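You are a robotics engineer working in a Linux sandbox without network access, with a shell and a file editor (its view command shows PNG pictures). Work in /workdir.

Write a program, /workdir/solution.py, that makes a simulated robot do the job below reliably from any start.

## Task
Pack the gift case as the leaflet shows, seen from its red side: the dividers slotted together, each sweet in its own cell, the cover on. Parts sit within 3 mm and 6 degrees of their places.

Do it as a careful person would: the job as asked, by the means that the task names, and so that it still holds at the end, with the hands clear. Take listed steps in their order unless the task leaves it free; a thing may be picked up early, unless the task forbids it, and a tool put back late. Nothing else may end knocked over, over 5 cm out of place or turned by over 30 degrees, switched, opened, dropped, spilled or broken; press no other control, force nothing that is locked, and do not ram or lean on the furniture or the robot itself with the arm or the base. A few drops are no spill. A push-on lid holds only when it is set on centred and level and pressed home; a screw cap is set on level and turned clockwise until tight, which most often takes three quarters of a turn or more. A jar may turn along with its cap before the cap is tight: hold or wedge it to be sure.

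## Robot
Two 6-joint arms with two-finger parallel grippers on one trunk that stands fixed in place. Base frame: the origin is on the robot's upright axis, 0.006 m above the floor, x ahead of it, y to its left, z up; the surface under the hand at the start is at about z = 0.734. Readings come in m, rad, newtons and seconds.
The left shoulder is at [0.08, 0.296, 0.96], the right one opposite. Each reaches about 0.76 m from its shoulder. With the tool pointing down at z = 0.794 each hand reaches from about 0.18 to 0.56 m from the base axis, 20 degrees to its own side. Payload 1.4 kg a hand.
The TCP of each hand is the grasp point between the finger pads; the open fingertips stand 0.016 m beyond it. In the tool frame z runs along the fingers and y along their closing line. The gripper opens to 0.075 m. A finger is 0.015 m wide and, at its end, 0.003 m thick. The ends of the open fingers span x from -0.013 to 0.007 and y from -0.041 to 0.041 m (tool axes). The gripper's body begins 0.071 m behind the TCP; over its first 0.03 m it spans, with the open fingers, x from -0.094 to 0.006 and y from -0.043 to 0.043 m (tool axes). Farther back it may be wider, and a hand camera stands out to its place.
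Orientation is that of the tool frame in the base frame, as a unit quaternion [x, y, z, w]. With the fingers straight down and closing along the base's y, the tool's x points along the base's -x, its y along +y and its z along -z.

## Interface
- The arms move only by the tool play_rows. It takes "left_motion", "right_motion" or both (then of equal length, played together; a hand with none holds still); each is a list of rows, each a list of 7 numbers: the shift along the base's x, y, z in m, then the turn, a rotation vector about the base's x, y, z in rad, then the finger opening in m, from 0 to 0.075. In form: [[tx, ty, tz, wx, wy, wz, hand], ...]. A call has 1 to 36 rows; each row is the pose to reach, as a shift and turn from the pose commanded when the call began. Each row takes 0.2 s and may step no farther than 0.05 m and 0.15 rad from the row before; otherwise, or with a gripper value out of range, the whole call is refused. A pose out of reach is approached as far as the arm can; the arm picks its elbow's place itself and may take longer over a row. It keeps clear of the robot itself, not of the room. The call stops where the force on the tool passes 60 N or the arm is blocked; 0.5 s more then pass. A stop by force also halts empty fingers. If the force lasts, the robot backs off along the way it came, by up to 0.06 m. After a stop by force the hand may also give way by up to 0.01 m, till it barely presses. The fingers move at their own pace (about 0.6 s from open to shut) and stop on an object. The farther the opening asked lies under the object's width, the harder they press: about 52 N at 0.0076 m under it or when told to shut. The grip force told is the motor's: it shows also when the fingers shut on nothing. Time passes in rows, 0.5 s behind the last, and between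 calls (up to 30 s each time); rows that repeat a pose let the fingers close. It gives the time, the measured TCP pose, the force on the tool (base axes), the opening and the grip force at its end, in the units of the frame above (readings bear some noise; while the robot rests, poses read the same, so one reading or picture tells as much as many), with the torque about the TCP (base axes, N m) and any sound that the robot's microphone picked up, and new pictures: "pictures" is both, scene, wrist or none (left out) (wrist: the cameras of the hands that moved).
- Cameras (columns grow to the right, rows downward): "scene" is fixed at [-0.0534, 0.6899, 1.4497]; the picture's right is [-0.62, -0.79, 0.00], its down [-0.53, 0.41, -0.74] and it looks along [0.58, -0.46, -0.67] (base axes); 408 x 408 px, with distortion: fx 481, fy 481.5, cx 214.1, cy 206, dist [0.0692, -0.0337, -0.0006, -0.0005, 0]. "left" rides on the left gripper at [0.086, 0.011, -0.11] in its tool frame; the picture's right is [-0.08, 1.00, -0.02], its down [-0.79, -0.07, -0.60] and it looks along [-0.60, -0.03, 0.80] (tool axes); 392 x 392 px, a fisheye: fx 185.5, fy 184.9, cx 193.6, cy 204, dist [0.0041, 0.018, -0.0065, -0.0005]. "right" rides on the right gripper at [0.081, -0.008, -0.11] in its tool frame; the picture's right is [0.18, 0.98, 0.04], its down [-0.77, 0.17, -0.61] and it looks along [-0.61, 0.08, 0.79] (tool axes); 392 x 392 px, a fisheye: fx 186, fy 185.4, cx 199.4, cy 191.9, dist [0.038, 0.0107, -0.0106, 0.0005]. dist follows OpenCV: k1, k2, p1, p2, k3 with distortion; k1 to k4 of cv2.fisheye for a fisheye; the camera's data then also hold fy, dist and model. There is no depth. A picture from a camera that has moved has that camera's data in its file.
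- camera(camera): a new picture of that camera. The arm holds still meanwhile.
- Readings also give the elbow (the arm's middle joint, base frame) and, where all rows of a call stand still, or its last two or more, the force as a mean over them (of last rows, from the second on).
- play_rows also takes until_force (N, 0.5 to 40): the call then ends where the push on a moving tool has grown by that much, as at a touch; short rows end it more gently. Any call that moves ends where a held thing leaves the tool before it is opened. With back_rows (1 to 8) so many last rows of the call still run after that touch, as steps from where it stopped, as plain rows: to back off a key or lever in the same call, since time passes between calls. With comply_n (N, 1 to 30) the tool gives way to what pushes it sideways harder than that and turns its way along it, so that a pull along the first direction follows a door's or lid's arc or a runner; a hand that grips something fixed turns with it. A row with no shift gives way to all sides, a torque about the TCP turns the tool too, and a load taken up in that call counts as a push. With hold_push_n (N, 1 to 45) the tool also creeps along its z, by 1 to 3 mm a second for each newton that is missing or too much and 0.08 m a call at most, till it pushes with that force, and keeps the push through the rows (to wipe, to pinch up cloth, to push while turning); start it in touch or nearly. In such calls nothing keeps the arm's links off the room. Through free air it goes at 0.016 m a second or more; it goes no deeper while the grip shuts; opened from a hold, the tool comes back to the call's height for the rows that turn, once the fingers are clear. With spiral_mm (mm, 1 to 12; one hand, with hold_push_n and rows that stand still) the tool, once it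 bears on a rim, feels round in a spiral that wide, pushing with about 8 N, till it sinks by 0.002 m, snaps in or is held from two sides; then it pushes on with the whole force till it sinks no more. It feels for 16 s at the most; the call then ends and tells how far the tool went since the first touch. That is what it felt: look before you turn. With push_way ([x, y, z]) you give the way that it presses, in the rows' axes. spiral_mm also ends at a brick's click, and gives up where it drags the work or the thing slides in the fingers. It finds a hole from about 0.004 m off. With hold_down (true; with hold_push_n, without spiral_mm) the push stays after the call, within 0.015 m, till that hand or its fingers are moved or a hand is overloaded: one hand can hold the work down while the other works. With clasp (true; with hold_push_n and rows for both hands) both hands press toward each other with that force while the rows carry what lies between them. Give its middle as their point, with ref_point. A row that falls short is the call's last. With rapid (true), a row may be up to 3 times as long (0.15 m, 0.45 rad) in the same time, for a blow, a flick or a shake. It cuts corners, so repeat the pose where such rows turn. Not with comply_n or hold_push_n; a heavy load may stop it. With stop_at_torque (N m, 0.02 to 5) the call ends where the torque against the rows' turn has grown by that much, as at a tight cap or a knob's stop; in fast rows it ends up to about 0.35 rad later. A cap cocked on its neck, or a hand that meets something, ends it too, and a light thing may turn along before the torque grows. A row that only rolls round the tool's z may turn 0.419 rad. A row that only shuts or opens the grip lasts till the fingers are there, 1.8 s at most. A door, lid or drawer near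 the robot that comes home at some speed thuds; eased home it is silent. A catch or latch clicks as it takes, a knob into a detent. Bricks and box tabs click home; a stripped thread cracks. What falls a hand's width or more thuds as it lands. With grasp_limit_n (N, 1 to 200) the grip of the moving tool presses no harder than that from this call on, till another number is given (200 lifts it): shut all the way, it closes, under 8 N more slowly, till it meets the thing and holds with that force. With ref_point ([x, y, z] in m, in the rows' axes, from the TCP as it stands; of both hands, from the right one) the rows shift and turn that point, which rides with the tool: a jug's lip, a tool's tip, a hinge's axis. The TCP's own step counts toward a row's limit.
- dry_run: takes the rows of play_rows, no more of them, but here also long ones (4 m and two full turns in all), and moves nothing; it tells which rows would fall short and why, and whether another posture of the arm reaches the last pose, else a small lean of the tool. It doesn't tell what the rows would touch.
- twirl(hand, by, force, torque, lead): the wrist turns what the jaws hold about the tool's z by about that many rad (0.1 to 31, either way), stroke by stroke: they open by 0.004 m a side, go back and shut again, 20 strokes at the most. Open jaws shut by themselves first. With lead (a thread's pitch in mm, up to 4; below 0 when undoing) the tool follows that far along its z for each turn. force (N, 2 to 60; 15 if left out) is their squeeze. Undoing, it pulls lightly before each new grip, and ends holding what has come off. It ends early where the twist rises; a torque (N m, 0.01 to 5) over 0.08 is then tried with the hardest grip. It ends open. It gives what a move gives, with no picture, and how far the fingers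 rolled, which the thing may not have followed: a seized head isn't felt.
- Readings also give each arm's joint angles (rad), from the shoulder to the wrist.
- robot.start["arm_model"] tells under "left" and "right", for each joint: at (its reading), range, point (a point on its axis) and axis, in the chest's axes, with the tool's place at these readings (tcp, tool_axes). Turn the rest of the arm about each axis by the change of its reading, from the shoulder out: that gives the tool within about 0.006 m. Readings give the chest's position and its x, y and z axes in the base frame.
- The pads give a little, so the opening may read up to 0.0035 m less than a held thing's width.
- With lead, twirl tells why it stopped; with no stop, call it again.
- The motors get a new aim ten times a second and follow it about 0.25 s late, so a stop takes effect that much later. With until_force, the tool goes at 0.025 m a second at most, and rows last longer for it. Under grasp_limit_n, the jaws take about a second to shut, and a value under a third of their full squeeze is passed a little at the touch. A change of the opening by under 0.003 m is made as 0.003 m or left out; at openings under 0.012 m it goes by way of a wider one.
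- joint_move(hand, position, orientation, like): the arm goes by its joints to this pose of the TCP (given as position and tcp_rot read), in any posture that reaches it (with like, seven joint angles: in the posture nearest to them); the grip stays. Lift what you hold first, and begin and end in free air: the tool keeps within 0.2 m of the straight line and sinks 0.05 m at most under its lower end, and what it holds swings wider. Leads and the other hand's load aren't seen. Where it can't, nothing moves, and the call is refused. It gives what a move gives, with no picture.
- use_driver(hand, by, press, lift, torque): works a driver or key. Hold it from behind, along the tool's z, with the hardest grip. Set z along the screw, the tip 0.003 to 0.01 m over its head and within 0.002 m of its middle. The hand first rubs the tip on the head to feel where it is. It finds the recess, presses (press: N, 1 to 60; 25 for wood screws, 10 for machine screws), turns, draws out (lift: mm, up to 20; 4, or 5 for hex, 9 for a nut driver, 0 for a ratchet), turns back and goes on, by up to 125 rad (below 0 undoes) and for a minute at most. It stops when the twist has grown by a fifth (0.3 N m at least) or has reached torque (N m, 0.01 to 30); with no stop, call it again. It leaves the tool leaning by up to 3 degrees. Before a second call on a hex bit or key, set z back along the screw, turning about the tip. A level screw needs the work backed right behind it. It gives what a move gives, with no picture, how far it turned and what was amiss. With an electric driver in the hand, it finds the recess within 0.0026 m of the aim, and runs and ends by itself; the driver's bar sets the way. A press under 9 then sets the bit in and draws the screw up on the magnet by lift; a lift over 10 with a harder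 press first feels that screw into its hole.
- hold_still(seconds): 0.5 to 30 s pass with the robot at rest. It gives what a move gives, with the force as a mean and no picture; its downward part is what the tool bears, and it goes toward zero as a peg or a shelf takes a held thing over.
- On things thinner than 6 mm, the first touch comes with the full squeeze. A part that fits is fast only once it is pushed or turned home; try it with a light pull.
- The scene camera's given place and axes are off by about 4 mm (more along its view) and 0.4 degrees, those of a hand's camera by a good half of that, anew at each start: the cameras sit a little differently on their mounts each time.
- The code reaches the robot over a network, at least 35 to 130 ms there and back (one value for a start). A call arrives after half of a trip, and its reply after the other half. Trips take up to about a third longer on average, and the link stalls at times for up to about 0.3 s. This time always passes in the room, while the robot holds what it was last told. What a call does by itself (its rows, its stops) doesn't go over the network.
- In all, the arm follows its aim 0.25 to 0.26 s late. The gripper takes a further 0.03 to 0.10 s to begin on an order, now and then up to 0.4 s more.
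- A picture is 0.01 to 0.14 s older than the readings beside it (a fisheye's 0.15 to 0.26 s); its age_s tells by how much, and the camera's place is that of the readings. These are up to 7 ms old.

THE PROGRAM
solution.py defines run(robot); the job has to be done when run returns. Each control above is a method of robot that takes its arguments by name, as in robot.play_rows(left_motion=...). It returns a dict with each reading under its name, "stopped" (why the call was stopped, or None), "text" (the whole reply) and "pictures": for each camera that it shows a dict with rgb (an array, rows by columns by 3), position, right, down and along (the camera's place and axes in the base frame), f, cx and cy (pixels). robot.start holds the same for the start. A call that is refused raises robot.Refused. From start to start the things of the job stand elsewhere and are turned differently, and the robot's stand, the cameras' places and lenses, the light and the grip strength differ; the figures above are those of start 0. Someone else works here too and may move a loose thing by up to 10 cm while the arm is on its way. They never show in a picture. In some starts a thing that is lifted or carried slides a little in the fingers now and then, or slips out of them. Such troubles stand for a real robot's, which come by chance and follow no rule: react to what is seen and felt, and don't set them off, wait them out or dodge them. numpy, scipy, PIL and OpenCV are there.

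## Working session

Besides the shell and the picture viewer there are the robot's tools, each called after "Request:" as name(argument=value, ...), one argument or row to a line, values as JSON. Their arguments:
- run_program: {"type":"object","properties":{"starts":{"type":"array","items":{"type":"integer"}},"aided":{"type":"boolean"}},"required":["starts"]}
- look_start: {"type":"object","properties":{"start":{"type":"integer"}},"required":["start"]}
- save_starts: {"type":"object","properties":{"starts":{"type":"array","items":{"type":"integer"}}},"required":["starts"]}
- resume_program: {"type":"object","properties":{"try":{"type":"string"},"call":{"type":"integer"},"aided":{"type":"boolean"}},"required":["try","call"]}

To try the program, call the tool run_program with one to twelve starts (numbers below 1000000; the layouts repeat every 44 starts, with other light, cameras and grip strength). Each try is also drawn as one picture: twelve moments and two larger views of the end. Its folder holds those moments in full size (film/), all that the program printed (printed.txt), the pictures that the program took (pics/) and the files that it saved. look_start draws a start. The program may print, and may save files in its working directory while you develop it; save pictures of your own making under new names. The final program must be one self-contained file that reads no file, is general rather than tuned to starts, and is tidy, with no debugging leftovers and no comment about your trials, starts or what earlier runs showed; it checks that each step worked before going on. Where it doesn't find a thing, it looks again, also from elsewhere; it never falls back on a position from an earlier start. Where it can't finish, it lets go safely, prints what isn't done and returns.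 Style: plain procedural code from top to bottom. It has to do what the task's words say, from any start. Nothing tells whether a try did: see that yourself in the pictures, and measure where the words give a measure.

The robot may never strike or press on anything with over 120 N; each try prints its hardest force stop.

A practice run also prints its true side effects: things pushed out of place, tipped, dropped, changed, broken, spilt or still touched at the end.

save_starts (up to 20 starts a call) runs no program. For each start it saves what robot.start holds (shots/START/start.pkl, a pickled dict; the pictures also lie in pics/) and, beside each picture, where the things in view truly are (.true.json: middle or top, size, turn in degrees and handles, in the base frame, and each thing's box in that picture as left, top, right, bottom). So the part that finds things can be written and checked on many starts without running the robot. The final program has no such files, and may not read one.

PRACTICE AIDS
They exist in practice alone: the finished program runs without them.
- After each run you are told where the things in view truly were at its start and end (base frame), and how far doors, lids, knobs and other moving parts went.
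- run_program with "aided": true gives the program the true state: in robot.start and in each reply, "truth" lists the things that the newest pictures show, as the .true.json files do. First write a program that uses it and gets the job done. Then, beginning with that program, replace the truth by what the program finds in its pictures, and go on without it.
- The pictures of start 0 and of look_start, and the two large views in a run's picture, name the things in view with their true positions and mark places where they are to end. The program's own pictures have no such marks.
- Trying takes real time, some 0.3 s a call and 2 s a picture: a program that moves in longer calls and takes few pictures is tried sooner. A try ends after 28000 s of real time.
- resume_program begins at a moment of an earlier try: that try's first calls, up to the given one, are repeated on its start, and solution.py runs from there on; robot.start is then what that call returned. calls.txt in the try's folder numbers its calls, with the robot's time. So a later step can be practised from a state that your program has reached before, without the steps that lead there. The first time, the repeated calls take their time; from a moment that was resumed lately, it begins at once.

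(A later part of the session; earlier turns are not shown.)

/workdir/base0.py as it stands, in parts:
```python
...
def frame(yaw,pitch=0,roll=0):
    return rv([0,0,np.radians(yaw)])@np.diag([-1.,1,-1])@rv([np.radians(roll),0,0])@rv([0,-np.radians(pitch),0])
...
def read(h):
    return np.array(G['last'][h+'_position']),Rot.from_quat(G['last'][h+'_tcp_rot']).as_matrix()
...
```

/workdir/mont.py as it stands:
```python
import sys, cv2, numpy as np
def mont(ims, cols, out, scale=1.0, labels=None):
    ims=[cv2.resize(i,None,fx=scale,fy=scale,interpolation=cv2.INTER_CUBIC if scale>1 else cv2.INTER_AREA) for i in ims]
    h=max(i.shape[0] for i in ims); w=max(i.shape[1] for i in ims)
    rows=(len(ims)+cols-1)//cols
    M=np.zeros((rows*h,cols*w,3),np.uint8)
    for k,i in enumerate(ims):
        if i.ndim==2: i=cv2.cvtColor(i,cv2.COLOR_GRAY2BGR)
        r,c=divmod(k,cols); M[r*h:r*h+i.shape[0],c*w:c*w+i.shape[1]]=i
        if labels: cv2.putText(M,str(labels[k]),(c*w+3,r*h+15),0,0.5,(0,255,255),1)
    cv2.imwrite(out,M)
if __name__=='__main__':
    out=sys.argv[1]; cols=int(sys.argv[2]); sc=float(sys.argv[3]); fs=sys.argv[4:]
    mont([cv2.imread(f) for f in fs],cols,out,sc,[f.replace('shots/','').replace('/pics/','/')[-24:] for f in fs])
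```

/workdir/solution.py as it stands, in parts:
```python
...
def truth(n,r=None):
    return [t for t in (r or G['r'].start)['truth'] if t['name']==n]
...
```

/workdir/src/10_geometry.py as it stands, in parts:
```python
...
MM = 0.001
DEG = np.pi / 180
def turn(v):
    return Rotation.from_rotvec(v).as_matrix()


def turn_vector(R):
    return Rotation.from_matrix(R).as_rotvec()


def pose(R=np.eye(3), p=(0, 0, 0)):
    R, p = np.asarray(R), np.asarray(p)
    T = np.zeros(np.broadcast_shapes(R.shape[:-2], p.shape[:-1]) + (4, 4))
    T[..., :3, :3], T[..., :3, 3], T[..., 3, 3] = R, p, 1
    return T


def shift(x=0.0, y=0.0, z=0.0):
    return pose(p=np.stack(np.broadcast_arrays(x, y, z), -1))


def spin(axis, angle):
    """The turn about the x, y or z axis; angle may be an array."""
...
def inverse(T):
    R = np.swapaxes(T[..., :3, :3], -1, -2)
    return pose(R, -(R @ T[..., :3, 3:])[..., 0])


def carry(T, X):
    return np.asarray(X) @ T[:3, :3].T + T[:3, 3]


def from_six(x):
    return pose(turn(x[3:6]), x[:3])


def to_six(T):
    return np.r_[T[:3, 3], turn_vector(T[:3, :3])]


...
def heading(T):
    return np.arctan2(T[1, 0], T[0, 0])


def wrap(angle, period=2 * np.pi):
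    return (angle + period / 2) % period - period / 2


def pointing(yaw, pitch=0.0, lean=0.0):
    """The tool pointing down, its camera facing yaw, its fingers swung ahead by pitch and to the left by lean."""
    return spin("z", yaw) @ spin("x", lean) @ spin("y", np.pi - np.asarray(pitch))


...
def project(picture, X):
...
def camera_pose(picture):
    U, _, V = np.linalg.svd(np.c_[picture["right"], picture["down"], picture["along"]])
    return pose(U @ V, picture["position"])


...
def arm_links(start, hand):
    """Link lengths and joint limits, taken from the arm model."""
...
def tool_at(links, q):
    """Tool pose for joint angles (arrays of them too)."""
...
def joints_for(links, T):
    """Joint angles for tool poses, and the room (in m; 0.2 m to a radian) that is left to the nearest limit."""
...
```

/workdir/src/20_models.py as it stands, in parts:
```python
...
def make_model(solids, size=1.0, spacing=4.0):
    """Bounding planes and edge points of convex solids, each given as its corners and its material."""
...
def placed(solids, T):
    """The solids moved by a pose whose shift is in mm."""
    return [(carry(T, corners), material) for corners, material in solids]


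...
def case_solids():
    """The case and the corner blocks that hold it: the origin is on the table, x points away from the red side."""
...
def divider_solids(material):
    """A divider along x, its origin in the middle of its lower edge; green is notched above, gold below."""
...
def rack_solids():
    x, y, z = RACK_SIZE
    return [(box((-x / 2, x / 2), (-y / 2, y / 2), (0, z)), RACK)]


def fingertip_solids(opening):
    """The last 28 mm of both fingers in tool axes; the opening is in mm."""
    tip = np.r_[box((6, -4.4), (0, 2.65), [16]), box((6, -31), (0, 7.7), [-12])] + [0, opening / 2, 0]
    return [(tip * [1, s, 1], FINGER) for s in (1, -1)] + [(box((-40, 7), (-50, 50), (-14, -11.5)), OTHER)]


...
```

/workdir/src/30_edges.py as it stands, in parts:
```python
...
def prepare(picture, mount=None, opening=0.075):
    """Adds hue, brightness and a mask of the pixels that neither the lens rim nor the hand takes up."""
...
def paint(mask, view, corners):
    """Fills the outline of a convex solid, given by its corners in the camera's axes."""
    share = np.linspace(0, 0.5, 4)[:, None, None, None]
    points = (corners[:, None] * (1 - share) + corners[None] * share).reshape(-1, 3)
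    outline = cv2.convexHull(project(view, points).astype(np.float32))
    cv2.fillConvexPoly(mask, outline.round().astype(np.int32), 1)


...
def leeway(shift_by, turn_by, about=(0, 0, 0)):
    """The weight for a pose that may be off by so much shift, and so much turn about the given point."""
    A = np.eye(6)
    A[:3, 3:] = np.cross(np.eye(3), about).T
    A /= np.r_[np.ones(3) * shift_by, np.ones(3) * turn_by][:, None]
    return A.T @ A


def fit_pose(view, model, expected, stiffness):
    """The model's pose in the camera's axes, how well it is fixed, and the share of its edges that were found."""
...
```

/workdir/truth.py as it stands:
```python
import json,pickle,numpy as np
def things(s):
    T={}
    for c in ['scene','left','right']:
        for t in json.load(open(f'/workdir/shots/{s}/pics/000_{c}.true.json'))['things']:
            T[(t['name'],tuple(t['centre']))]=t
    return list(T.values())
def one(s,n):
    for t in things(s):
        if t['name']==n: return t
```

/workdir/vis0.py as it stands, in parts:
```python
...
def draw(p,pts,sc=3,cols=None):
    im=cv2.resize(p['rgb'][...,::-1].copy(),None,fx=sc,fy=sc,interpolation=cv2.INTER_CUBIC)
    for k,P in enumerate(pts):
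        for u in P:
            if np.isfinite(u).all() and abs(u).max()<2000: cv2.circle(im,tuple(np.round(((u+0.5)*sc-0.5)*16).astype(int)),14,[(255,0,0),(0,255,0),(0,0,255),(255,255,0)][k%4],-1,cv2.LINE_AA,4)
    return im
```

```bash
cd /workdir && sed -i 's/box((6, -4.4), (0, 2.65), \[16\]), box((6, -31), (0, 7.7), \[-12\])/box((6, -4.4), (0, 2.65), [15]), box((6, -30), (0, 7.5), [-12])/; s/The last 28 mm of both/The ends of both/' src/20_models.py && python3 - <<'EOF'
s=open('src/10_geometry.py').read()
s=s.replace('''    return pose(turn(x[3:6]), x[:3])''','''    return pose(turn(x[..., 3:6]), x[..., :3])''').replace('''    return np.r_[T[:3, 3], turn_vector(T[:3, :3])]''','''    return np.concatenate([T[..., :3, 3], turn_vector(T[..., :3, :3])], -1)''')
s=s.replace('''    return Rotation.from_rotvec(v).as_matrix()''','''    return Rotation.from_rotvec(np.reshape(v, (-1, 3))).as_matrix().reshape(np.shape(v) + (3,))''').replace('''    return Rotation.from_matrix(R).as_rotvec()''','''    return Rotation.from_matrix(R.reshape(-1, 3, 3)).as_rotvec().reshape(R.shape[:-1])''')
open('src/10_geometry.py','w').write(s)
EOF
cat > src/40_estimate.py <<'EOF'
# ---------------------------------------------------------------- one Kalman filter for the arms' errors and the things' places

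# Each arm has 18 entries: the misplacement of its base, its joints' offsets, and their passing play and flex.
# Each thing has 4: x, y, height over the table and heading. "item" is the sweet or cover that is being worked on.
HANDS = ("left", "right")
SLOT = {"left": 0, "right": 18, "size": 36, "table": 37, "case": 38, "rack": 42, "item": 46}
BACKLASH = np.array([0.125, 0, 0, 0, 0.05, 0]) * DEG
SLACK = np.array([0.08, 0.08, 0.12, 0.2, 0.12, 0.12]) * DEG
WORKPLACE = shift(0.5, 0, 0.734)


def begin(robot):
    """The record of all that is known about the robot and the job."""
    start = robot.start
    arm_spread = np.r_[np.array([7, 7, 5]) * MM, np.array([0.4, 0.5, 0.3, 0.4, 0.5, 0.5, 2, 1.5, 3]) * DEG, SLACK]
    job = {"robot": robot, "state": np.zeros(50), "doubt": np.diag(np.r_[arm_spread, arm_spread, 0.05, 0.01, np.zeros(12)] ** 2)}
    job["state"][[SLOT["size"], SLOT["table"]]] = 1, WORKPLACE[2, 3]
    for hand in HANDS:
        links, tool = arm_links(start, hand), read_pose(start, hand)
        job[hand] = {"links": links, "aim": tool, "synced": False, "joints": joints_for(links, tool)[0],
                     "opening": 0.075, "width": start[hand + "_grip_width"], "load": [],
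                     "mount": inverse(tool) @ camera_pose(start["pictures"][hand])}
    return job


def read_pose(reply, hand):
    return pose(Rotation.from_quat(reply[hand + "_tcp_rot"]).as_matrix(), reply[hand + "_position"])


def note_readings(job, reply):
    """Takes in new readings; the farther an arm has moved, the less is known of its play and flex."""
    for hand in HANDS:
        arm, k = job[hand], SLOT[hand] + 12 + np.arange(6)
        joints = joints_for(arm["links"], read_pose(reply, hand))[0]
        moved = joints - arm["joints"]
        arm["joints"], arm["width"] = joints, reply[hand + "_grip_width"]
        kept = np.exp(-np.linalg.norm(moved) / 0.8 - np.abs(moved) / (0.3 * DEG) * (BACKLASH > 0))
        play = np.clip(job["state"][k] - moved, np.minimum(-BACKLASH, kept * job["state"][k]), np.maximum(BACKLASH, kept * job["state"][k]))
        job["state"][k] = np.where(BACKLASH > 0, play, kept * job["state"][k])
        job["doubt"][k] *= kept[:, None]
        job["doubt"][:, k] *= kept
        job["doubt"][k, k] += (1 - kept ** 2) * SLACK ** 2


def suppose(job, thing, place, spread):
    """Forgets where a thing was, and starts anew from a rough place."""
    k = SLOT[thing] + np.arange(4)
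    job["state"][k] = place
    job["doubt"][k] = job["doubt"][:, k] = 0
    job["doubt"][k, k] = np.square(spread)


def place_of(job, thing):
    return job["state"][SLOT[thing]:SLOT[thing] + 4].copy()


def mm(job):
    """The length in m of one mm of the shapes."""
    return job["state"][SLOT["size"]] * MM


def thing_pose(job, thing, state=None):
    state = job["state"] if state is None else state
    x, y, z, yaw = state.T[SLOT[thing]:SLOT[thing] + 4]
    return shift(x, y, z + state.T[SLOT["table"]]) @ spin("z", yaw)


def on(job, thing, T):
    """A pose given in a thing's own axes and mm, in the base frame."""
    return thing_pose(job, thing) @ pose(T[..., :3, :3], T[..., :3, 3] * mm(job))


def arm_errors(state, hand):
    own = state[..., SLOT[hand]:SLOT[hand] + 18]
    return WORKPLACE @ from_six(own) @ inverse(WORKPLACE), own[..., 6:12] + own[..., 12:]


def tool_pose(job, hand, joints=None, state=None):
    """Where the tool truly is at these joint readings."""
    base, offsets = arm_errors(job["state"] if state is None else state, hand)
    return base @ tool_at(job[hand]["links"], (job[hand]["joints"] if joints is None else joints) + offsets)


def joints_at(job, hand, T):
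    """The joint readings at which the tool truly has this pose, and the room left there."""
    links = job[hand]["links"]
    base, offsets = arm_errors(job["state"], hand)
    q, room = joints_for(links, inverse(base) @ T)
    q = q - offsets
    return q, np.minimum(room, 0.2 * np.minimum(q - links["low"], links["high"] - q).min(-1))


def eye_pose(job, view, state=None):
    return tool_pose(job, view["hand"], view["joints"], state) @ job[view["hand"]]["mount"]


def locate(job, view, thing, model, least=0.35):
    """Fits a thing's model to the newest view and, if it is found there, corrects the estimates."""
    states = job["state"] + 1e-5 * np.eye(len(job["state"]) + 1, len(job["state"]), -1)
    seen = inverse(eye_pose(job, view, states)) @ thing_pose(job, thing, states)
    seen[:, :3, 3] /= states[:, [SLOT["size"]]]
    H = to_six(inverse(seen[0]) @ seen[1:]).T / 1e-5
    stiffness = np.linalg.inv(H @ job["doubt"] @ H.T + np.linalg.inv(leeway(0.25 * MM, 0.1 * DEG)))
    fit = fit_pose(view, model, seen[0], stiffness)
    DEBUG(job, view, fit, seen[0], thing)
    if fit["share"] >= least:
        gain = job["doubt"] @ H.T @ stiffness
        learnt = np.linalg.inv(stiffness) - np.linalg.inv(stiffness + fit["information"])
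        job["state"] += gain @ to_six(inverse(seen[0]) @ fit["pose"])
        job["doubt"] -= gain @ (learnt + learnt.T) / 2 @ gain.T
    return fit["share"] >= least


EOF
cat > src/50_motion.py <<'EOF'
# ---------------------------------------------------------------- moving and looking

class Trouble(Exception):
    """A step could not be done."""


def rows_of(arm, poses, openings):
    aim = arm["aim"]
    turns = turn_vector(poses[:, :3, :3] @ aim[:3, :3].T)
    return np.c_[poses[:, :3, 3] - aim[:3, 3], turns, np.clip(openings, 0, 0.075)].tolist()


def play(job, hand, path, opening=None, **options):
    """Moves a hand through these joint readings, one row each. Tells whether it got to the end."""
    arm, links = job[hand], job[hand]["links"]
    low = np.maximum(links["low"], [-9, -9, links["crank"] + 0.1, -9, -9, -9])
    poses = tool_at(links, np.clip(np.r_[path, path[-1:]], low + 0.003, links["high"] - 0.003))
    openings = np.broadcast_to(arm["opening"] if opening is None else opening, len(path))
    openings = np.r_[openings, openings[-1]]
    for part in np.array_split(np.arange(len(poses)), (len(poses) + 35) // 36):
        reply = job["robot"].play_rows(**{hand + "_motion": rows_of(arm, poses[part], openings[part])}, **options)
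        note_readings(job, reply)
        DEBUG(job, hand, reply, poses[part[-1]])
        arm["aim"], arm["opening"] = poses[part[-1]], openings[part[-1]]
        if reply["stopped"]:
            arm["aim"], arm["synced"] = read_pose(reply, hand), False
            return False
    return True


def aimed_joints(job, hand):
    return joints_for(job[hand]["links"], job[hand]["aim"])[0]


def aimed_pose(job, hand):
    return tool_pose(job, hand, aimed_joints(job, hand))


def between(A, B, step):
    """Poses along the straight way from A to B, at most a step apart."""
    way, spun = B[:3, 3] - A[:3, 3], turn_vector(B[:3, :3] @ A[:3, :3].T)
    count = int(max(np.linalg.norm(way), 0.3 * np.linalg.norm(spun)) / step) + 1
    share = np.arange(1, count + 1)[:, None] / count
    return pose(turn(share * spun) @ A[:3, :3], A[:3, 3] + share * way)


def glide(job, hand, targets, step=0.012, **options):
    """Moves the tool along straight lines through the target poses."""
    corners = [aimed_pose(job, hand), *targets]
    poses = np.concatenate([between(A, B, step) for A, B in zip(corners, corners[1:])])
    return play(job, hand, joints_at(job, hand, poses)[0], **options)


def rise(job, hand, height, **options):
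    return glide(job, hand, [shift(z=height) @ tool_pose(job, hand)], **options)


def grip(job, hand, opening, rows=4, **options):
    """Opens or shuts the fingers with the arm at rest, and gives the width that they reach."""
    play(job, hand, np.tile(aimed_joints(job, hand), (rows, 1)), opening, **options)
    return job[hand]["width"]


def travel(job, hand, target, **options):
    """Swings the arm by its joints, through free air, without sinking on the way."""
    arm = job[hand]
    if not arm["synced"]:
        here = tool_at(arm["links"], arm["joints"])
        try:
            note_readings(job, job["robot"].joint_move(
                hand=hand, position=here[:3, 3].tolist(), orientation=Rotation.from_matrix(here[:3, :3]).as_quat().tolist(),
                like=np.insert(arm["joints"], 2, 0).tolist()))
            arm["aim"], arm["synced"] = here, True
        except job["robot"].Refused:
            pass
    first, last = aimed_joints(job, hand), joints_at(job, hand, target)[0]
    sketch = tool_at(arm["links"], np.linspace(first, last, 11))
    count = int(15 * np.linalg.norm(to_six(inverse(sketch[:-1]) @ sketch[1:]) / np.repeat([0.042, 0.13], 3), axis=1).max()) + 2
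    share = np.arange(1, count + 1) / count
    share = share ** 2 * (3 - 2 * share)
    path = first + share[:, None] * (last - first)
    poses = tool_at(arm["links"], path)
    poses[:, 2, 3] = np.maximum(poses[:, 2, 3], np.interp(share, [0, 1], sketch[[0, -1], 2, 3]))
    raised, room = joints_for(arm["links"], poses)
    return play(job, hand, np.where(room[:, None] > 0, raised, path), **options)


def steer(job, hand, target, within, tries=5):
    """Works the soft joints toward a pose until the tool is within so much of it, sideways, upward and in its turn."""
    for attempt in range(tries + 1):
        tool = tool_pose(job, hand)
        off = target[:3, 3] - tool[:3, 3]
        errors = np.hypot(*off[:2]), abs(off[2]), np.linalg.norm(to_six(inverse(tool) @ target)[3:])
        if np.all(np.less(errors, within)):
            return True
        wanted = joints_at(job, hand, target)[0]
        lead = np.clip(aimed_joints(job, hand) - wanted + 0.8 * (wanted - job[hand]["joints"]), -0.035, 0.035)
        if attempt == tries or not play(job, hand, (wanted + lead)[None]):
            return False


def look(job, hand):
    """A new picture from a hand's camera."""
    arm = job[hand]
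    view = prepare(job["robot"].camera(camera=hand)["pictures"][hand], arm["mount"], arm["width"])
    view.update(hand=hand, joints=arm["joints"])
    DEBUG(job, view)
    return view


def park(job, hand):
    side = 1 if hand == "left" else -1
    spot = shift(0.25, 0.45 * side, 1.0) @ pointing(0.5 * side)
    if np.linalg.norm((tool_pose(job, hand) - spot)[:3, 3]) > 0.03:
        travel(job, hand, spot)


def make_way(job, hand):
    park(job, "left" if hand == "right" else "right")


EOF
cat > dbg.py <<'EOF'
import pickle, copy, sys, time
np.set_printoptions(precision=2, suppress=True, linewidth=220)
DLOG = []; DTXT = []; DSTATE = {"call": 0, "truth": {}, "t0": time.process_time()}
def SIX(T): return (to_six(T) * [1000, 1000, 1000, 57.3, 57.3, 57.3]).round(2)
def SAY(*a): DTXT.append(f'[{DSTATE["call"]}] ' + " ".join(f"{x:.4g}" if isinstance(x, float) else str(x) for x in a))
def DEBUG(job, *a):
    who = sys._getframe(1).f_code.co_name
    if who == "play":
        h, r, aim = a; f = sys._getframe(2); names = []
        while f and len(names) < 2: names.append(f.f_code.co_name); f = f.f_back
        SAY("  mv", h[0], "<".join(names), (tool_pose(job, h)[:3, 3] * 1000).round(1), "lag", ((read_pose(r, h) - aim)[:3, 3] * 1000).round(1), "F", r[h + "_ft_force"], "w", r[h + "_grip_width"], r[h + "_gripper_force"], r["stopped"] or "", *[l for l in r["text"].split("\n") if not l.startswith(("left_", "right_", "chest", "clock", "truth"))])
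    elif who == "look":
        v = a[0]
        DLOG.append(dict(call=DSTATE["call"], who=sys._getframe(2).f_code.co_name, view={k: x for k, x in v.items() if k not in ("image", "looks", "free", "rgb")}, job=copy.deepcopy({k: x for k, x in job.items() if k not in ("robot", "views")}), truth=DSTATE.get("last"), fits=[]))
    elif len(a) == 4 and isinstance(a[1], dict) and "share" in a[1]:
        v, f, T0, thing = a
        SAY("  fit", thing, round(float(f["share"]), 2), len(f.get("near", [])), SIX(inverse(T0) @ f["pose"]))
        if "edges" in f and DLOG: DLOG[-1]["fits"].append((thing, project(v, carry(f["pose"], f["edges"]["points"])).astype(np.float32), f["near"] > 0.2, f["pose"], T0))
    else: SAY(*a)
class Spy:
    def __init__(s, r): s.r = r; s.start = r.start; s.Refused = r.Refused; s.note(r.start)
    def note(s, r):
        if r.get("truth"):
            DSTATE["last"] = r["truth"]
            for n in {t["name"] for t in r["truth"]}: DSTATE["truth"][n] = [t for t in r["truth"] if t["name"] == n]
    def __getattr__(s, n):
        def f(**k):
            DSTATE["call"] += 1; r = getattr(s.r, n)(**k); s.note(r); return r
        return f
_run = run
def run(robot):
    try: _run(Spy(robot))
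    finally:
        SAY("cpu", time.process_time() - DSTATE["t0"])
        open("dbg.txt", "w").write("\n".join(DTXT) + "\n"); pickle.dump(DLOG, open("log.pkl", "wb"))
EOF
cat > build.sh <<'EOF'
#!/bin/bash
# build.sh dev [extra files] | final
cd /workdir
if [ "$1" = final ]; then cat src/[0-9]*.py | grep -v '^ *DEBUG(' > solution.py; else shift; cat src/[0-9]*.py "$@" dbg.py > solution.py; fi
python3 -m py_compile solution.py && wc -l solution.py
EOF
chmod +x build.sh; head -20 runs/007_start0/calls.txt | cut -c1-150; python3 -c "
import pickle;S=pickle.load(open('shots/24/start.pkl','rb'));print(S.keys(),S['pictures']['left'].keys())
import truth;print(truth.one(24,'clear cover'),truth.one(24,'green divider'))"
```

```text
1 3.2 s play_rows
2 6.3 s play_rows
3 6.4 s camera
4 10.0 s play_rows
5 10.1 s camera
6 14.7 s play_rows
7 14.7 s camera
8 16.9 s play_rows
9 17.0 s camera
10 19.4 s play_rows
11 19.5 s camera
12 22.3 s play_rows
13 22.4 s camera
14 24.4 s play_rows
15 24.5 s camera
16 29.7 s play_rows
17 29.7 s camera
18 33.7 s play_rows
19 33.8 s camera
20 35.8 s play_rows
dict_keys(['stopped', 'text', 'clock', 'left_position', 'left_tcp_rot', 'left_ft_force', 'left_ft_torque', 'left_grip_width', 'left_gripper_force', 'left_joint angles', 'left_elbow', 'right_position', 'right_tcp_rot', 'right_ft_force', 'right_ft_torque', 'right_grip_width', 'right_gripper_force', 'right_joint angles', 'right_elbow', 'chest position', 'chest axes', 'pictures', 'arm_model']) dict_keys(['position', 'right', 'down', 'along', 'f', 'cx', 'cy', 'fy', 'dist', 'model', 'age_s', 'rgb'])
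{'name': 'clear cover', 'centre': [0.517, -0.342, 0.767], 'size': [0.191, 0.191, 0.049], 'yaw': 160.0, 'tilt': 0, 'foot_top_z': [0.742, 0.791], 'box': [71, 108, 175, 216]} {'name': 'green divider', 'centre': [0.27, -0.294, 0.759], 'size': [0.176, 0.003, 0.021], 'yaw': -102.0, 'tilt': 0, 'foot_top_z': [0.749, 0.77], 'box': [70, 20, 194, 82]}
```

```bash
cd /workdir && cat >> src/50_motion.py <<'EOF'
def viewpoint(job, hand, point, distance, swing=0.0):
    """The tool pose within reach from which the camera looks most steeply at a point, clear of the fingers."""
    way = point - job[hand]["links"]["root"]
    slant, turned = (a.ravel() for a in np.meshgrid(np.arange(16, 57, 4) * DEG, swing * np.array([1, 0.5, 0])))
    yaw = np.arctan2(way[1], way[0]) + turned
    eye = point + distance * np.c_[-np.sin(slant) * np.cos(yaw), -np.sin(slant) * np.sin(yaw), np.cos(slant)]
    tools = shift(*eye.T) @ pointing(yaw, slant - 12 * DEG) @ shift(*-job[hand]["mount"][:3, 3])
    room = joints_at(job, hand, tools)[1]
    if room.max() < 0.004 and distance < 0.5:
        return viewpoint(job, hand, point, distance + 0.04, swing)
    return tools[np.argmin(slant - np.abs(turned) - 1000 * np.minimum(room, 0.004))]


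def past_load(job, view):
    """The view without the pixels that the thing in the hand takes up."""
    arm, hidden = job[view["hand"]], np.zeros(view["free"].shape, np.uint8)
    for corners in arm["load"]:
        paint(hidden, view, carry(inverse(arm["mount"]), corners))
    return dict(view, free=view["free"] * (1 - cv2.dilate(hidden, np.ones((5, 5), np.uint8))))


def fit_held(job, view, model, held, stiffness):
    """Fits a thing in the fingers; gives its pose in tool axes and the share of its edges that were found."""
    mount, size = job[view["hand"]]["mount"], mm(job) / MM
    expected = inverse(mount) @ held
    expected[:3, 3] /= size
    fit = fit_pose(view, model, expected, stiffness)
    DEBUG(job, view, fit, expected, "held")
    return mount @ pose(fit["pose"][:3, :3], fit["pose"][:3, 3] * size), fit["share"]


EOF
cat > src/70_dividers.py <<'EOF'
# ---------------------------------------------------------------- dividers

FINGERTIP = 16 * MM
DIVIDER_SEATS = [(GREEN, shift(CELL / 2, 0, CASE_FLOOR) @ spin("z", np.pi / 2)),
                 (GREEN, shift(-CELL / 2, 0, CASE_FLOOR) @ spin("z", np.pi / 2)),
                 (GOLD, shift(0, CELL / 2, CASE_FLOOR)), (GOLD, shift(0, -CELL / 2, CASE_FLOOR))]


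def slot_pose(slot):
    return shift(RACK_SLOTS[slot], 0, RACK_SEAT) @ spin("z", np.pi / 2)


def rack_model(job):
    standing = [placed(divider_solids(material), slot_pose(slot)) for slot, material in job["racked"].items()]
    return make_model(sum(standing, rack_solids()))


def case_model(job):
    return make_model(case_solids() + job["packed"])


def plan_divider(job, source, seat):
    """Chooses hand and grip so that both places are within reach with as little lean of the divider as can be."""
    pitch, offset, side, lean = np.meshgrid(np.arange(-20, 36, 5) * DEG, np.array([-54, 0, 54]) * mm(job),
                                            [0, np.pi], np.arange(-24, 25) * DEG, indexing="ij")
    hold = shift(offset, 0, DIVIDER_HEIGHT * mm(job) - 9 * MM) @ pointing(0, pitch) @ shift(z=-FINGERTIP)
    plans = []
    for hand in HANDS:
        costs = []
        for place, weight in ((source, 1.5), (seat, 1.0)):
            tools = place @ spin("z", side) @ spin("x", lean) @ hold
            room = np.min([joints_at(job, hand, shift(z=z) @ tools)[1] for z in (-0.005, 0.04)], 0)
            cost = weight * np.abs(lean) / DEG + 150 * np.maximum(0.02 - room, 0) + 1000 * (room < 0.005)
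            costs.append(cost.reshape(*cost.shape[:2], -1))
        total = costs[0].min(2) + costs[1].min(2) + (np.abs(pitch - 5 * DEG) / (20 * DEG) + 40 * np.abs(offset))[..., 0, 0]
        best = np.unravel_index(total.argmin(), total.shape)
        ways = [(side[best].flat[cost[best].argmin()], lean[best].flat[cost[best].argmin()]) for cost in costs]
        plans.append((total[best], hand, hold[best][0, 0], ways))
    cost, hand, hold, ways = min(plans, key=lambda plan: plan[0])
    DEBUG(job, "plan", hand, cost, SIX(hold), np.degrees(ways).ravel())
    if cost >= 1000:
        raise Trouble("a divider or its place is out of reach")
    return hand, hold, ways


EOF
cat > x.py <<'EOF'
def TRUE(n,k=0):
    t=DSTATE['truth'][n][k]; return t
def survey(job):
    views=job['views']=[]
    for hand,x,y,yaw,pitch in [('left',.42,.3,0,0),('left',.45,.33,0,28),('right',.44,-.03,10,18),('right',.5,-.03,5,50),('right',.42,-.3,0,0),('right',.45,-.33,0,28),('left',.44,.05,-10,18)]:
        travel(job,hand,shift(x,y,1.0)@pointing(yaw*DEG,pitch*DEG)); views.append(look(job,hand))
    for hand in HANDS:
        own=[v for v in views if v['hand']==hand]; M=job[hand]['mount']; v=prepare(dict(own[0],rgb=np.mean([v['rgb'] for v in own],0)))
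        f=fit_pose(v,make_model(fingertip_solids(job[hand]['width']/MM),spacing=1.5),inverse(M),leeway(2.5*MM,0.15*DEG,M[:3,3])); job[hand]['mount']=inverse(f['pose']); SAY('mount',f['share'])
    t=TRUE('gift case'); suppose(job,'case',[*t['centre'][:2],0,(t['yaw']+90)*DEG],[0.008,0.008,0,2*DEG])
    t=TRUE('divider rack'); suppose(job,'rack',[*t['centre'][:2],0,wrap((t['yaw']+90)*DEG,np.pi)],[0.008,0.008,0,2*DEG])
    job['packed']=[]; job['racked']={0:GREEN,1:GREEN,2:GOLD,3:GOLD}; m=case_model(job)
    locate(job,views[-1],'case',m)
    for hand in HANDS:
        make_way(job,hand)
        for d,sw in [(0.27,0),(0.19,1),(0.19,-1)]:
            travel(job,hand,viewpoint(job,hand,thing_pose(job,'case')[:3,3],d,sw)); locate(job,look(job,hand),'case',m)
        SAY(hand,mm(job)*1000,TRUE('gift case')['size'][0]/0.184,np.degrees(job['state'][SLOT[hand]+6:SLOT[hand]+12]))
def divider(job,k):
    material,seat=DIVIDER_SEATS[k]; slot=k
    hand,hold,ways=plan_divider(job,on(job,'rack',slot_pose(slot)),on(job,'case',seat))
    make_way(job,hand); arm=job[hand]; rm=rack_model(job); dm=make_model(divider_solids(material),spacing=2)
    src=lambda: on(job,'rack',slot_pose(slot))@spin('z',ways[0][0])@spin('x',ways[0][1])
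    travel(job,hand,shift(z=0.07)@src()@hold,opening=0.02); locate(job,look(job,hand),'rack',rm)
    glide(job,hand,[shift(z=0.02)@src()@hold]); locate(job,look(job,hand),'rack',rm)
    glide(job,hand,[src()@hold],0.006); steer(job,hand,src()@hold,(1*MM,1*MM,0.6*DEG))
    grip(job,hand,0,grasp_limit_n=40)
    v=look(job,hand); locate(job,v,'rack',rm); held=inverse(tool_pose(job,hand))@src(); SAY('held',SIX(hold@held))
    rise(job,hand,0.06,step=0.006); del job['racked'][slot]
    dst=lambda: on(job,'case',seat)@spin('z',ways[1][0])
    lean=spin('x',ways[1][1]); cm=case_model(job)
    travel(job,hand,dst()@shift(z=0.06)@lean@hold)
    for z in (0.035,0.026):
        glide(job,hand,[dst()@shift(z=z)@lean@inverse(held)]); steer(job,hand,dst()@shift(z=z)@lean@inverse(held),(1*MM,2*MM,0.3*DEG))
        v=look(job,hand); h2,sh=fit_held(job,v,dm,held,np.diag(1/np.array([1*MM,0.7*MM,0.5*MM,0.7*DEG,0.3*DEG,0.5*DEG])**2)); SAY('held',SIX(hold@h2)); held=h2
        arm['load']=[carry(held,c*mm(job)) for c,_ in divider_solids(material)]
        locate(job,past_load(job,v),'case',cm)
    now=lambda: SIX(inverse(dst())@tool_pose(job,hand)@held)
    steer(job,hand,dst()@shift(z=0.025)@lean@inverse(held),(0.6*MM,2*MM,0.25*DEG)); SAY('now',now())
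    A=aimed_pose(job,hand); R=dst()[:3,:3]; z0=now()[2]; rim=21.3*mm(job)/MM
    at=lambda x,y,z: shift(*(R@[x,y,z-z0]*MM))@A
    glide(job,hand,[at(0,0,rim-6)],0.002); SAY('now',now())
    for n in range(8):
        z=now()[2]
        if z<2: break
        a=1.5+0.5*n; t=np.arange(1,17)/16*2*np.pi; P=np.c_[a*np.sin(t),a*np.sin(2*t)]
        play(job,hand,joints_at(job,hand,np.array([at(*p,z-8) for p in P]))[0]); SAY('now',n,now())
    v=look(job,hand); h2,sh=fit_held(job,v,dm,held,leeway(2*MM,2*DEG)); SAY('held',SIX(hold@h2)); locate(job,past_load(job,v),'case',cm); SAY('now',now())
    grip(job,hand,0.016); arm['load']=[]; rise(job,hand,0.07); job['packed']+=placed(divider_solids(material),seat)
    locate(job,look(job,hand),'case',case_model(job)); SAY([(t['name'][:5],t['centre'],t['tilt']) for t in DSTATE['last'] if 'divider' in t['name']])
def run(robot):
    job=begin(robot); survey(job)
    for k in range(4): divider(job,k)
EOF
./build.sh dev x.py
```

```text
841 solution.py
```

Request:
run_program(
  starts=[24],
  aided=true,
)

```text
start 24: the program ran to its end; ended at 341 s after 168 calls; force stops 0; side effects: none; picture: runs/009_start24/film.png
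truly, at the start (base frame, m): green divider middle [0.27, -0.294, 0.759], turned -102.0 degrees; gold divider middle [0.331, -0.306, 0.759], turned -102.0 degrees; green divider middle [0.3, -0.3, 0.759], turned -102.0 degrees; gold divider middle [0.361, -0.313, 0.759], turned -102.0 degrees; beehive sweet middle [0.52, 0.219, 0.762], turned -84.0 degrees; punch cake middle [0.574, 0.092, 0.76], turned -163.0 degrees; jam biscuit middle [0.456, 0.236, 0.758], turned 60.0 degrees; rum ball middle [0.599, 0.141, 0.761], turned 156.0 degrees; marzipan dome middle [0.49, 0.104, 0.761], turned -57.0 degrees; punch cake middle [0.433, 0.173, 0.76], turned -71.0 degrees; jam biscuit middle [0.579, 0.232, 0.758], turned -35.0 degrees; rum ball middle [0.438, 0.113, 0.761], turned -43.0 degrees; beehive sweet middle [0.521, 0.151, 0.762], turned -148.0 degrees; clear cover middle [0.517, -0.342, 0.767], turned 160.0 degrees; divider rack middle [0.315, -0.303, 0.749], turned -102.0 degrees; gift case middle [0.477, -0.072, 0.756], turned -96.0 degrees
truly, at the end (base frame, m): green divider middle [0.517, -0.072, 0.77], turned -93.0 degrees; gold divider middle [0.479, -0.042, 0.779], turned 176.0 degrees; green divider middle [0.444, -0.064, 0.761], turned -94.0 degrees; gold divider middle [0.474, -0.099, 0.771], turned 174.0 degrees; beehive sweet middle [0.52, 0.219, 0.762], turned -84.0 degrees; punch cake middle [0.574, 0.092, 0.76], turned -163.0 degrees; jam biscuit middle [0.456, 0.236, 0.758], turned 60.0 degrees; rum ball middle [0.599, 0.141, 0.761], turned 156.0 degrees; marzipan dome middle [0.49, 0.104, 0.761], turned -57.0 degrees; punch cake middle [0.433, 0.173, 0.76], turned -71.0 degrees; jam biscuit middle [0.579, 0.232, 0.758], turned -35.0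 degrees; rum ball middle [0.438, 0.113, 0.761], turned -43.0 degrees; beehive sweet middle [0.521, 0.151, 0.762], turned -148.0 degrees; clear cover middle [0.517, -0.342, 0.767], turned 160.0 degrees; gift case middle [0.478, -0.072, 0.756], turned -96.0 degrees; divider rack middle [0.314, -0.303, 0.749], turned -102.0 degrees
```

```bash
cd /workdir && cat > show.py <<'EOF'
"show.py RUN cols scale [crop] calls...: overlays"
import sys,pickle,glob,cv2,numpy as np
from mont import mont
from vis0 import draw
def load(run):
    run=sorted(glob.glob(f'/workdir/runs/{run}'))[-1]; L=pickle.load(open(run+'/log.pkl','rb'))
    for l in L: l['file']=f"{run}/pics/{l['call']:03d}_{l['view']['hand']}.png"
    return L
def pict(l): return dict(l['view'],rgb=cv2.imread(l['file'])[...,::-1].copy())
if __name__=='__main__':
    L=load(sys.argv[1]); cols=int(sys.argv[2]); sc=float(sys.argv[3]); a=sys.argv[4:]; raw='raw' in a; full='full' in a; a=[x for x in a if x not in('raw','full')]
    sel=[l for l in L if any((int(x.split('-')[0])<=l['call']<=int(x.split('-')[-1])) for x in a)]; ims=[]
    for l in sel:
        F=[] if raw else l['fits']
        im=draw(pict(l),[np.concatenate([f[1][~f[2]] for f in F]),np.concatenate([f[1][f[2]] for f in F])] if F else [],sc)
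        ims.append(im if full else im[:int(250*sc),int(30*sc):int(362*sc)])
    mont(ims,cols,'v/a.png',1,[f"{l['call']} {l['who']}" for l in sel])
EOF
sed -n 8,75p runs/009_start24/dbg.txt | cut -c1-170; tail -1 runs/009_start24/dbg.txt; python3 show.py 009_start24 3 1.6 32-72
```

```text
[16] mount 1
[16] mount 0.9828
[16]   fit case 0.92 228 [ 1.09  2.08 20.2   0.05 -1.05 -0.01]
[17]   mv r travel<park [ 251.5 -450.8 1001. ] lag [ 1.3 -1.   1. ] F [0.8, 0.6, 0.5] w 0.0749 0  right joints allow a turn about the tool's z of: [2.269, -1.92]
[18]   mv l travel<survey [447.7 -52.5 896.5] lag [1.9 1.6 2.9] F [5.1, -5.0, 1.9] w 0.0749 0  left joints allow a turn about the tool's z of: [2.094, -2.094]
[19]   fit case 0.93 332 [-1.45 -1.16  4.71  0.3   0.2   0.03]
[20]   mv l travel<survey [466.  -83.9 834. ] lag [0.7 0.5 3.1] F [-0.9, 1.6, -0.7] w 0.0749 0.1  left joints allow a turn about the tool's z of: [0.175, -0.873]
[21]   fit case 0.63 515 [-0.89 -3.26 -1.29 -0.46 -0.2  -0.19]
[22]   mv l travel<survey [465.4 -71.5 828.2] lag [-1.7 -0.5 -0.9] F [0.1, -1.1, -1.0] w 0.0749 0.1  left joints allow a turn about the tool's z of: [1.047, -0.349]
[23]   fit case 0.73 503 [ 1.22  0.55  0.05 -0.25 -0.27 -0.  ]
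[23] left 1.027 1.038 [-0.12  0.26  0.1   0.59 -1.06 -0.35]
[24]   mv l travel<park [468.4 292.7 942.5] lag [ 0.2  1.  -3.1] F [2.1, -0.6, 1.2] w 0.0749 0.1  left joints allow a turn about the tool's z of: [1.396, -2.618]
[25]   mv l travel<park [ 251.1  449.5 1000.5] lag [ 1.1 -0.5  0.5] F [1.6, 0.4, -0.2] w 0.0749 0  left joints allow a turn about the tool's z of: [1.92, -2.269]
[26]   mv r travel<survey [474.7 -66.5 896.5] lag [-0.1 -0.4  1.9] F [0.3, -0.6, 0.7] w 0.0749 0  right joints allow a turn about the tool's z of: [2.094, -2.094]
[27]   fit case 0.79 407 [ 1.04  7.04  3.88  1.52  0.48 -0.46]
[28]   mv r travel<survey [470.4 -38.8 820. ] lag [ 1.2 -1.7  1.4] F [4.7, 2.8, 0.1] w 0.0749 0  right joints allow a turn about the tool's z of: [2.967, -1.047]
[29]   fit case 0.82 368 [-0.51  0.25 -1.09  0.43  0.08  0.01]
[30]   mv r travel<survey [509.2 -81.7 819.8] lag [-1.   1.7  1.5] F [-2.0, -0.1, -0.4] w 0.0749 0.1  right joints allow a turn about the tool's z of: [1.047, -0.349]
[31]   fit case 0.82 362 [ 0.01  0.6  -0.42 -0.04  0.21 -0.02]
[31] right 1.028 1.038 [ 0.03  0.09  0.07  0.5   1.52 -0.66]
[31] plan right 0.25 [ -2.78   0.    27.52   0.   170.01   0.  ] [0. 0. 0. 0.]
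[32]   mv r travel<divider [ 269.8 -296.9  846.7] lag [ 1.  -0.6  0.1] F [1.5, 0.7, 0.0] w 0.0202 0  right joints allow a turn about the tool's z of: [3.665, -0.698]
[33]   fit rack 0.82 419 [-4.14 -5.45 -1.71 -0.1   0.26  0.21]
[34]   mv r glide<divider [ 266.5 -299.9  797.8] lag [ 0.5 -0.4  1.6] F [-0.2, 0.7, 1.0] w 0.0202 0  right joints allow a turn about the tool's z of: [3.665, -0.698]
[35]   fit rack 0.95 415 [-0.79 -0.23 -0.14 -0.09 -0.03 -0.09]
[36]   mv r glide<divider [ 267.1 -299.9  778.5] lag [1.2 0.  2.3] F [1.0, -0.3, 0.8] w 0.0202 0.1  right joints allow a turn about the tool's z of: [3.665, -0.698]
[37]   mv r steer<divider [ 264.3 -299.8  775.1] lag [-0.6 -0.3  0.8] F [-0.2, -1.4, -1.4] w 0.0202 0  right joints allow a turn about the tool's z of: [3.665, -0.698]
[38]   mv r steer<divider [ 265.9 -299.7  775.5] lag [-0.4 -0.5  0.3] F [-0.9, -0.8, 0.3] w 0.0202 0  right joints allow a turn about the tool's z of: [3.665, -0.698]
[39]   mv r grip<divider [ 266.1 -298.6  775.1] lag [-0.2  0.7 -0.1] F [0.0, 0.3, -0.1] w 0.0026 49.5  right joints allow a turn about the tool's z of: [3.665, -0.698]
[40]   fit rack 0.88 352 [-0.52 -0.12 -0.66  0.   -0.02 -0.  ]
[40] held [-0.71  0.46  0.48 -0.13  0.03 -0.03]
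[41]   mv r glide<rise [ 264.8 -298.5  834.2] lag [-0.9 -0.7 -0.9] F [-0.2, 0.2, -0.1] w 0.0026 50  right joints allow a turn about the tool's z of: [3.665, -0.698]
[42]   mv r travel<divider [506.5 -82.7 837.9] lag [ 1.4 -1.2  2.6] F [1.1, 0.4, 0.0] w 0.0026 49.7  right joints allow a turn about the tool's z of: [3.142, -1.047]
[43]   mv r glide<divider [506.  -79.8 814.2] lag [ 0.7 -0.4  4.2] F [0.0, -0.4, 0.3] w 0.0026 49.9  right joints allow a turn about the tool's z of: [3.142, -1.047]
[44]   mv r steer<divider [504.9 -79.  811. ] lag [ 0.4 -0.2  4.4] F [-0.3, -0.2, 0.0] w 0.0026 50.1  right joints allow a turn about the tool's z of: [3.142, -1.047]
[45]   fit held 0.65 125 [ 0.08 -0.51 -0.03  0.28  0.   -0.01]
[45] held [-0.63 -0.06  0.44  0.15  0.03 -0.04]
[45]   fit case 0.76 325 [ 0.78 -0.07 -0.21  0.04 -0.11  0.05]
[46]   mv r glide<divider [504.2 -79.7 802.6] lag [-0.4 -0.4  1.7] F [1.3, 0.1, -0.2] w 0.0026 49.8  right joints allow a turn about the tool's z of: [3.142, -1.047]
[47]   fit held 0.66 124 [ 0.27 -0.03 -0.03  0.04  0.   -0.04]
[47] held [-0.35 -0.1   0.41  0.19  0.03 -0.08]
[47]   fit case 0.76 318 [ 0.32  0.46  0.16 -0.15 -0.04  0.08]
[48]   mv r steer<divider [504.4 -78.8 801.5] lag [-0.5  0.3  2.6] F [2.3, 1.4, 0.4] w 0.0026 50.1  right joints allow a turn about the tool's z of: [3.142, -1.047]
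[49]   mv r steer<divider [505.2 -78.7 800.4] lag [0.1 0.8 2.7] F [0.0, -0.2, 0.0] w 0.0026 50.1  right joints allow a turn about the tool's z of: [3.142, -1.047]
[50]   mv r steer<divider [505.1 -78.7 800.4] lag [0.4 1.4 2.9] F [-1.0, 0.1, 0.4] w 0.0026 49.8  right joints allow a turn about the tool's z of: [3.142, -1.047]
[51]   mv r steer<divider [504.6 -78.8 797.9] lag [0.8 0.8 0.7] F [1.4, 0.7, 1.2] w 0.0026 50.1  right joints allow a turn about the tool's z of: [3.142, -1.047]
[52]   mv r steer<divider [504.6 -78.8 798. ] lag [ 0.7  1.1 -0.9] F [1.5, 1.4, 0.9] w 0.0026 50.3  right joints allow a turn about the tool's z of: [3.142, -1.047]
[52] now [ 0.48  0.2  22.95  0.01  0.07  0.17]
[53]   mv r glide<divider [508.2 -77.  796.9] lag [4.6 2.4 5. ] F [3.1, 2.3, 2.4] w 0.0026 50.2  right joints allow a turn about the tool's z of: [3.142, -1.047]
[53] now [ 3.01 -3.62 21.84 -0.85 -0.55  0.23]
[54]   mv r divider<run [508.  -77.2 796.2] lag [4.  2.9 6.4] F [0.8, -0.5, 1.3] w 0.0026 50.4  right joints allow a turn about the tool's z of: [3.142, -1.047]
[54] now 0 [ 2.91 -3.57 21.15 -1.17 -0.75  0.34]
[55]   mv r divider<run [507.9 -77.2 796.1] lag [4.1 2.5 7. ] F [-0.2, 0.0, 1.9] w 0.0026 49.9  right joints allow a turn about the tool's z of: [3.142, -1.047]
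[55] now 1 [ 2.88 -3.48 21.05 -1.16 -0.75  0.28]
[56]   mv r divider<run [507.6 -77.3 796.2] lag [3.7 2.6 7.2] F [0.4, 0.9, 2.3] w 0.0026 50.2  right joints allow a turn about the tool's z of: [3.142, -1.047]
[56] now 2 [ 2.72 -3.14 21.15 -1.02 -0.71  0.3 ]
[57]   mv r divider<run [508.2 -77.1 796.2] lag [4.3 3.  7.1] F [1.2, 1.2, 2.3] w 0.0026 49.7  right joints allow a turn about the tool's z of: [3.142, -1.047]
[57] now 3 [ 3.05 -3.68 21.15 -1.03 -0.71  0.45]
[58]   mv r divider<run [508.8 -76.6 795.9] lag [5.  3.1 6.9] F [1.1, 0.9, 1.4] w 0.0026 49.7  right joints allow a turn about the tool's z of: [3.142, -1.047]
[58] now 4 [ 3.64 -4.25 20.94 -1.01 -0.88  0.38]
[59]   mv r divider<run [509.  -76.7 795.6] lag [5.3 3.1 6.8] F [0.4, 0.3, 2.4] w 0.0026 49.9  right joints allow a turn about the tool's z of: [3.142, -1.047]
[59] now 5 [ 3.67 -4.58 20.64 -1.22 -1.02  0.36]
[60]   mv r divider<run [509.  -77.7 795.5] lag [5.2 2.1 7. ] F [1.6, -0.4, 2.2] w 0.0026 50.3  right joints allow a turn about the tool's z of: [3.142, -1.047]
[60] now 6 [ 2.62 -4.56 20.54 -1.05 -0.89  0.38]
[61]   mv r divider<run [510.1 -77.1 795.5] lag [6.  3.2 7.1] F [0.8, 0.5, 2.3] w 0.0026 49.9  right joints allow a turn about the tool's z of: [3.142, -1.047]
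[61] now 7 [ 3.4  -5.67 20.54 -1.23 -1.02  0.33]
[62]   fit held 0.79 118 [ 1.47 -0.18  1.94  0.29  1.09 -0.07]
[62] held [ 1.17 -0.29  2.41  0.48  1.13 -0.15]
[168] cpu 6.319[ WARN:0@0.181] global loadsave.cpp:275 findDecoder imread_('/workdir/runs/009_start24/pics/033_right.png'): can't open/read file: check file path/integrity
Traceback (most recent call last):
  File "/workdir/show.py", line 15, in <module>
    im=draw(pict(l),[np.concatenate([f[1][~f[2]] for f in F]),np.concatenate([f[1][f[2]] for f in F])] if F else [],sc)
            ~~~~^^^
  File "/workdir/show.py", line 9, in pict
    def pict(l): return dict(l['view'],rgb=cv2.imread(l['file'])[...,::-1].copy())
                                           ~~~~~~~~~~~~~~~~~~~~~^^^^^^^^^^
TypeError: 'NoneType' object is not subscriptable
```

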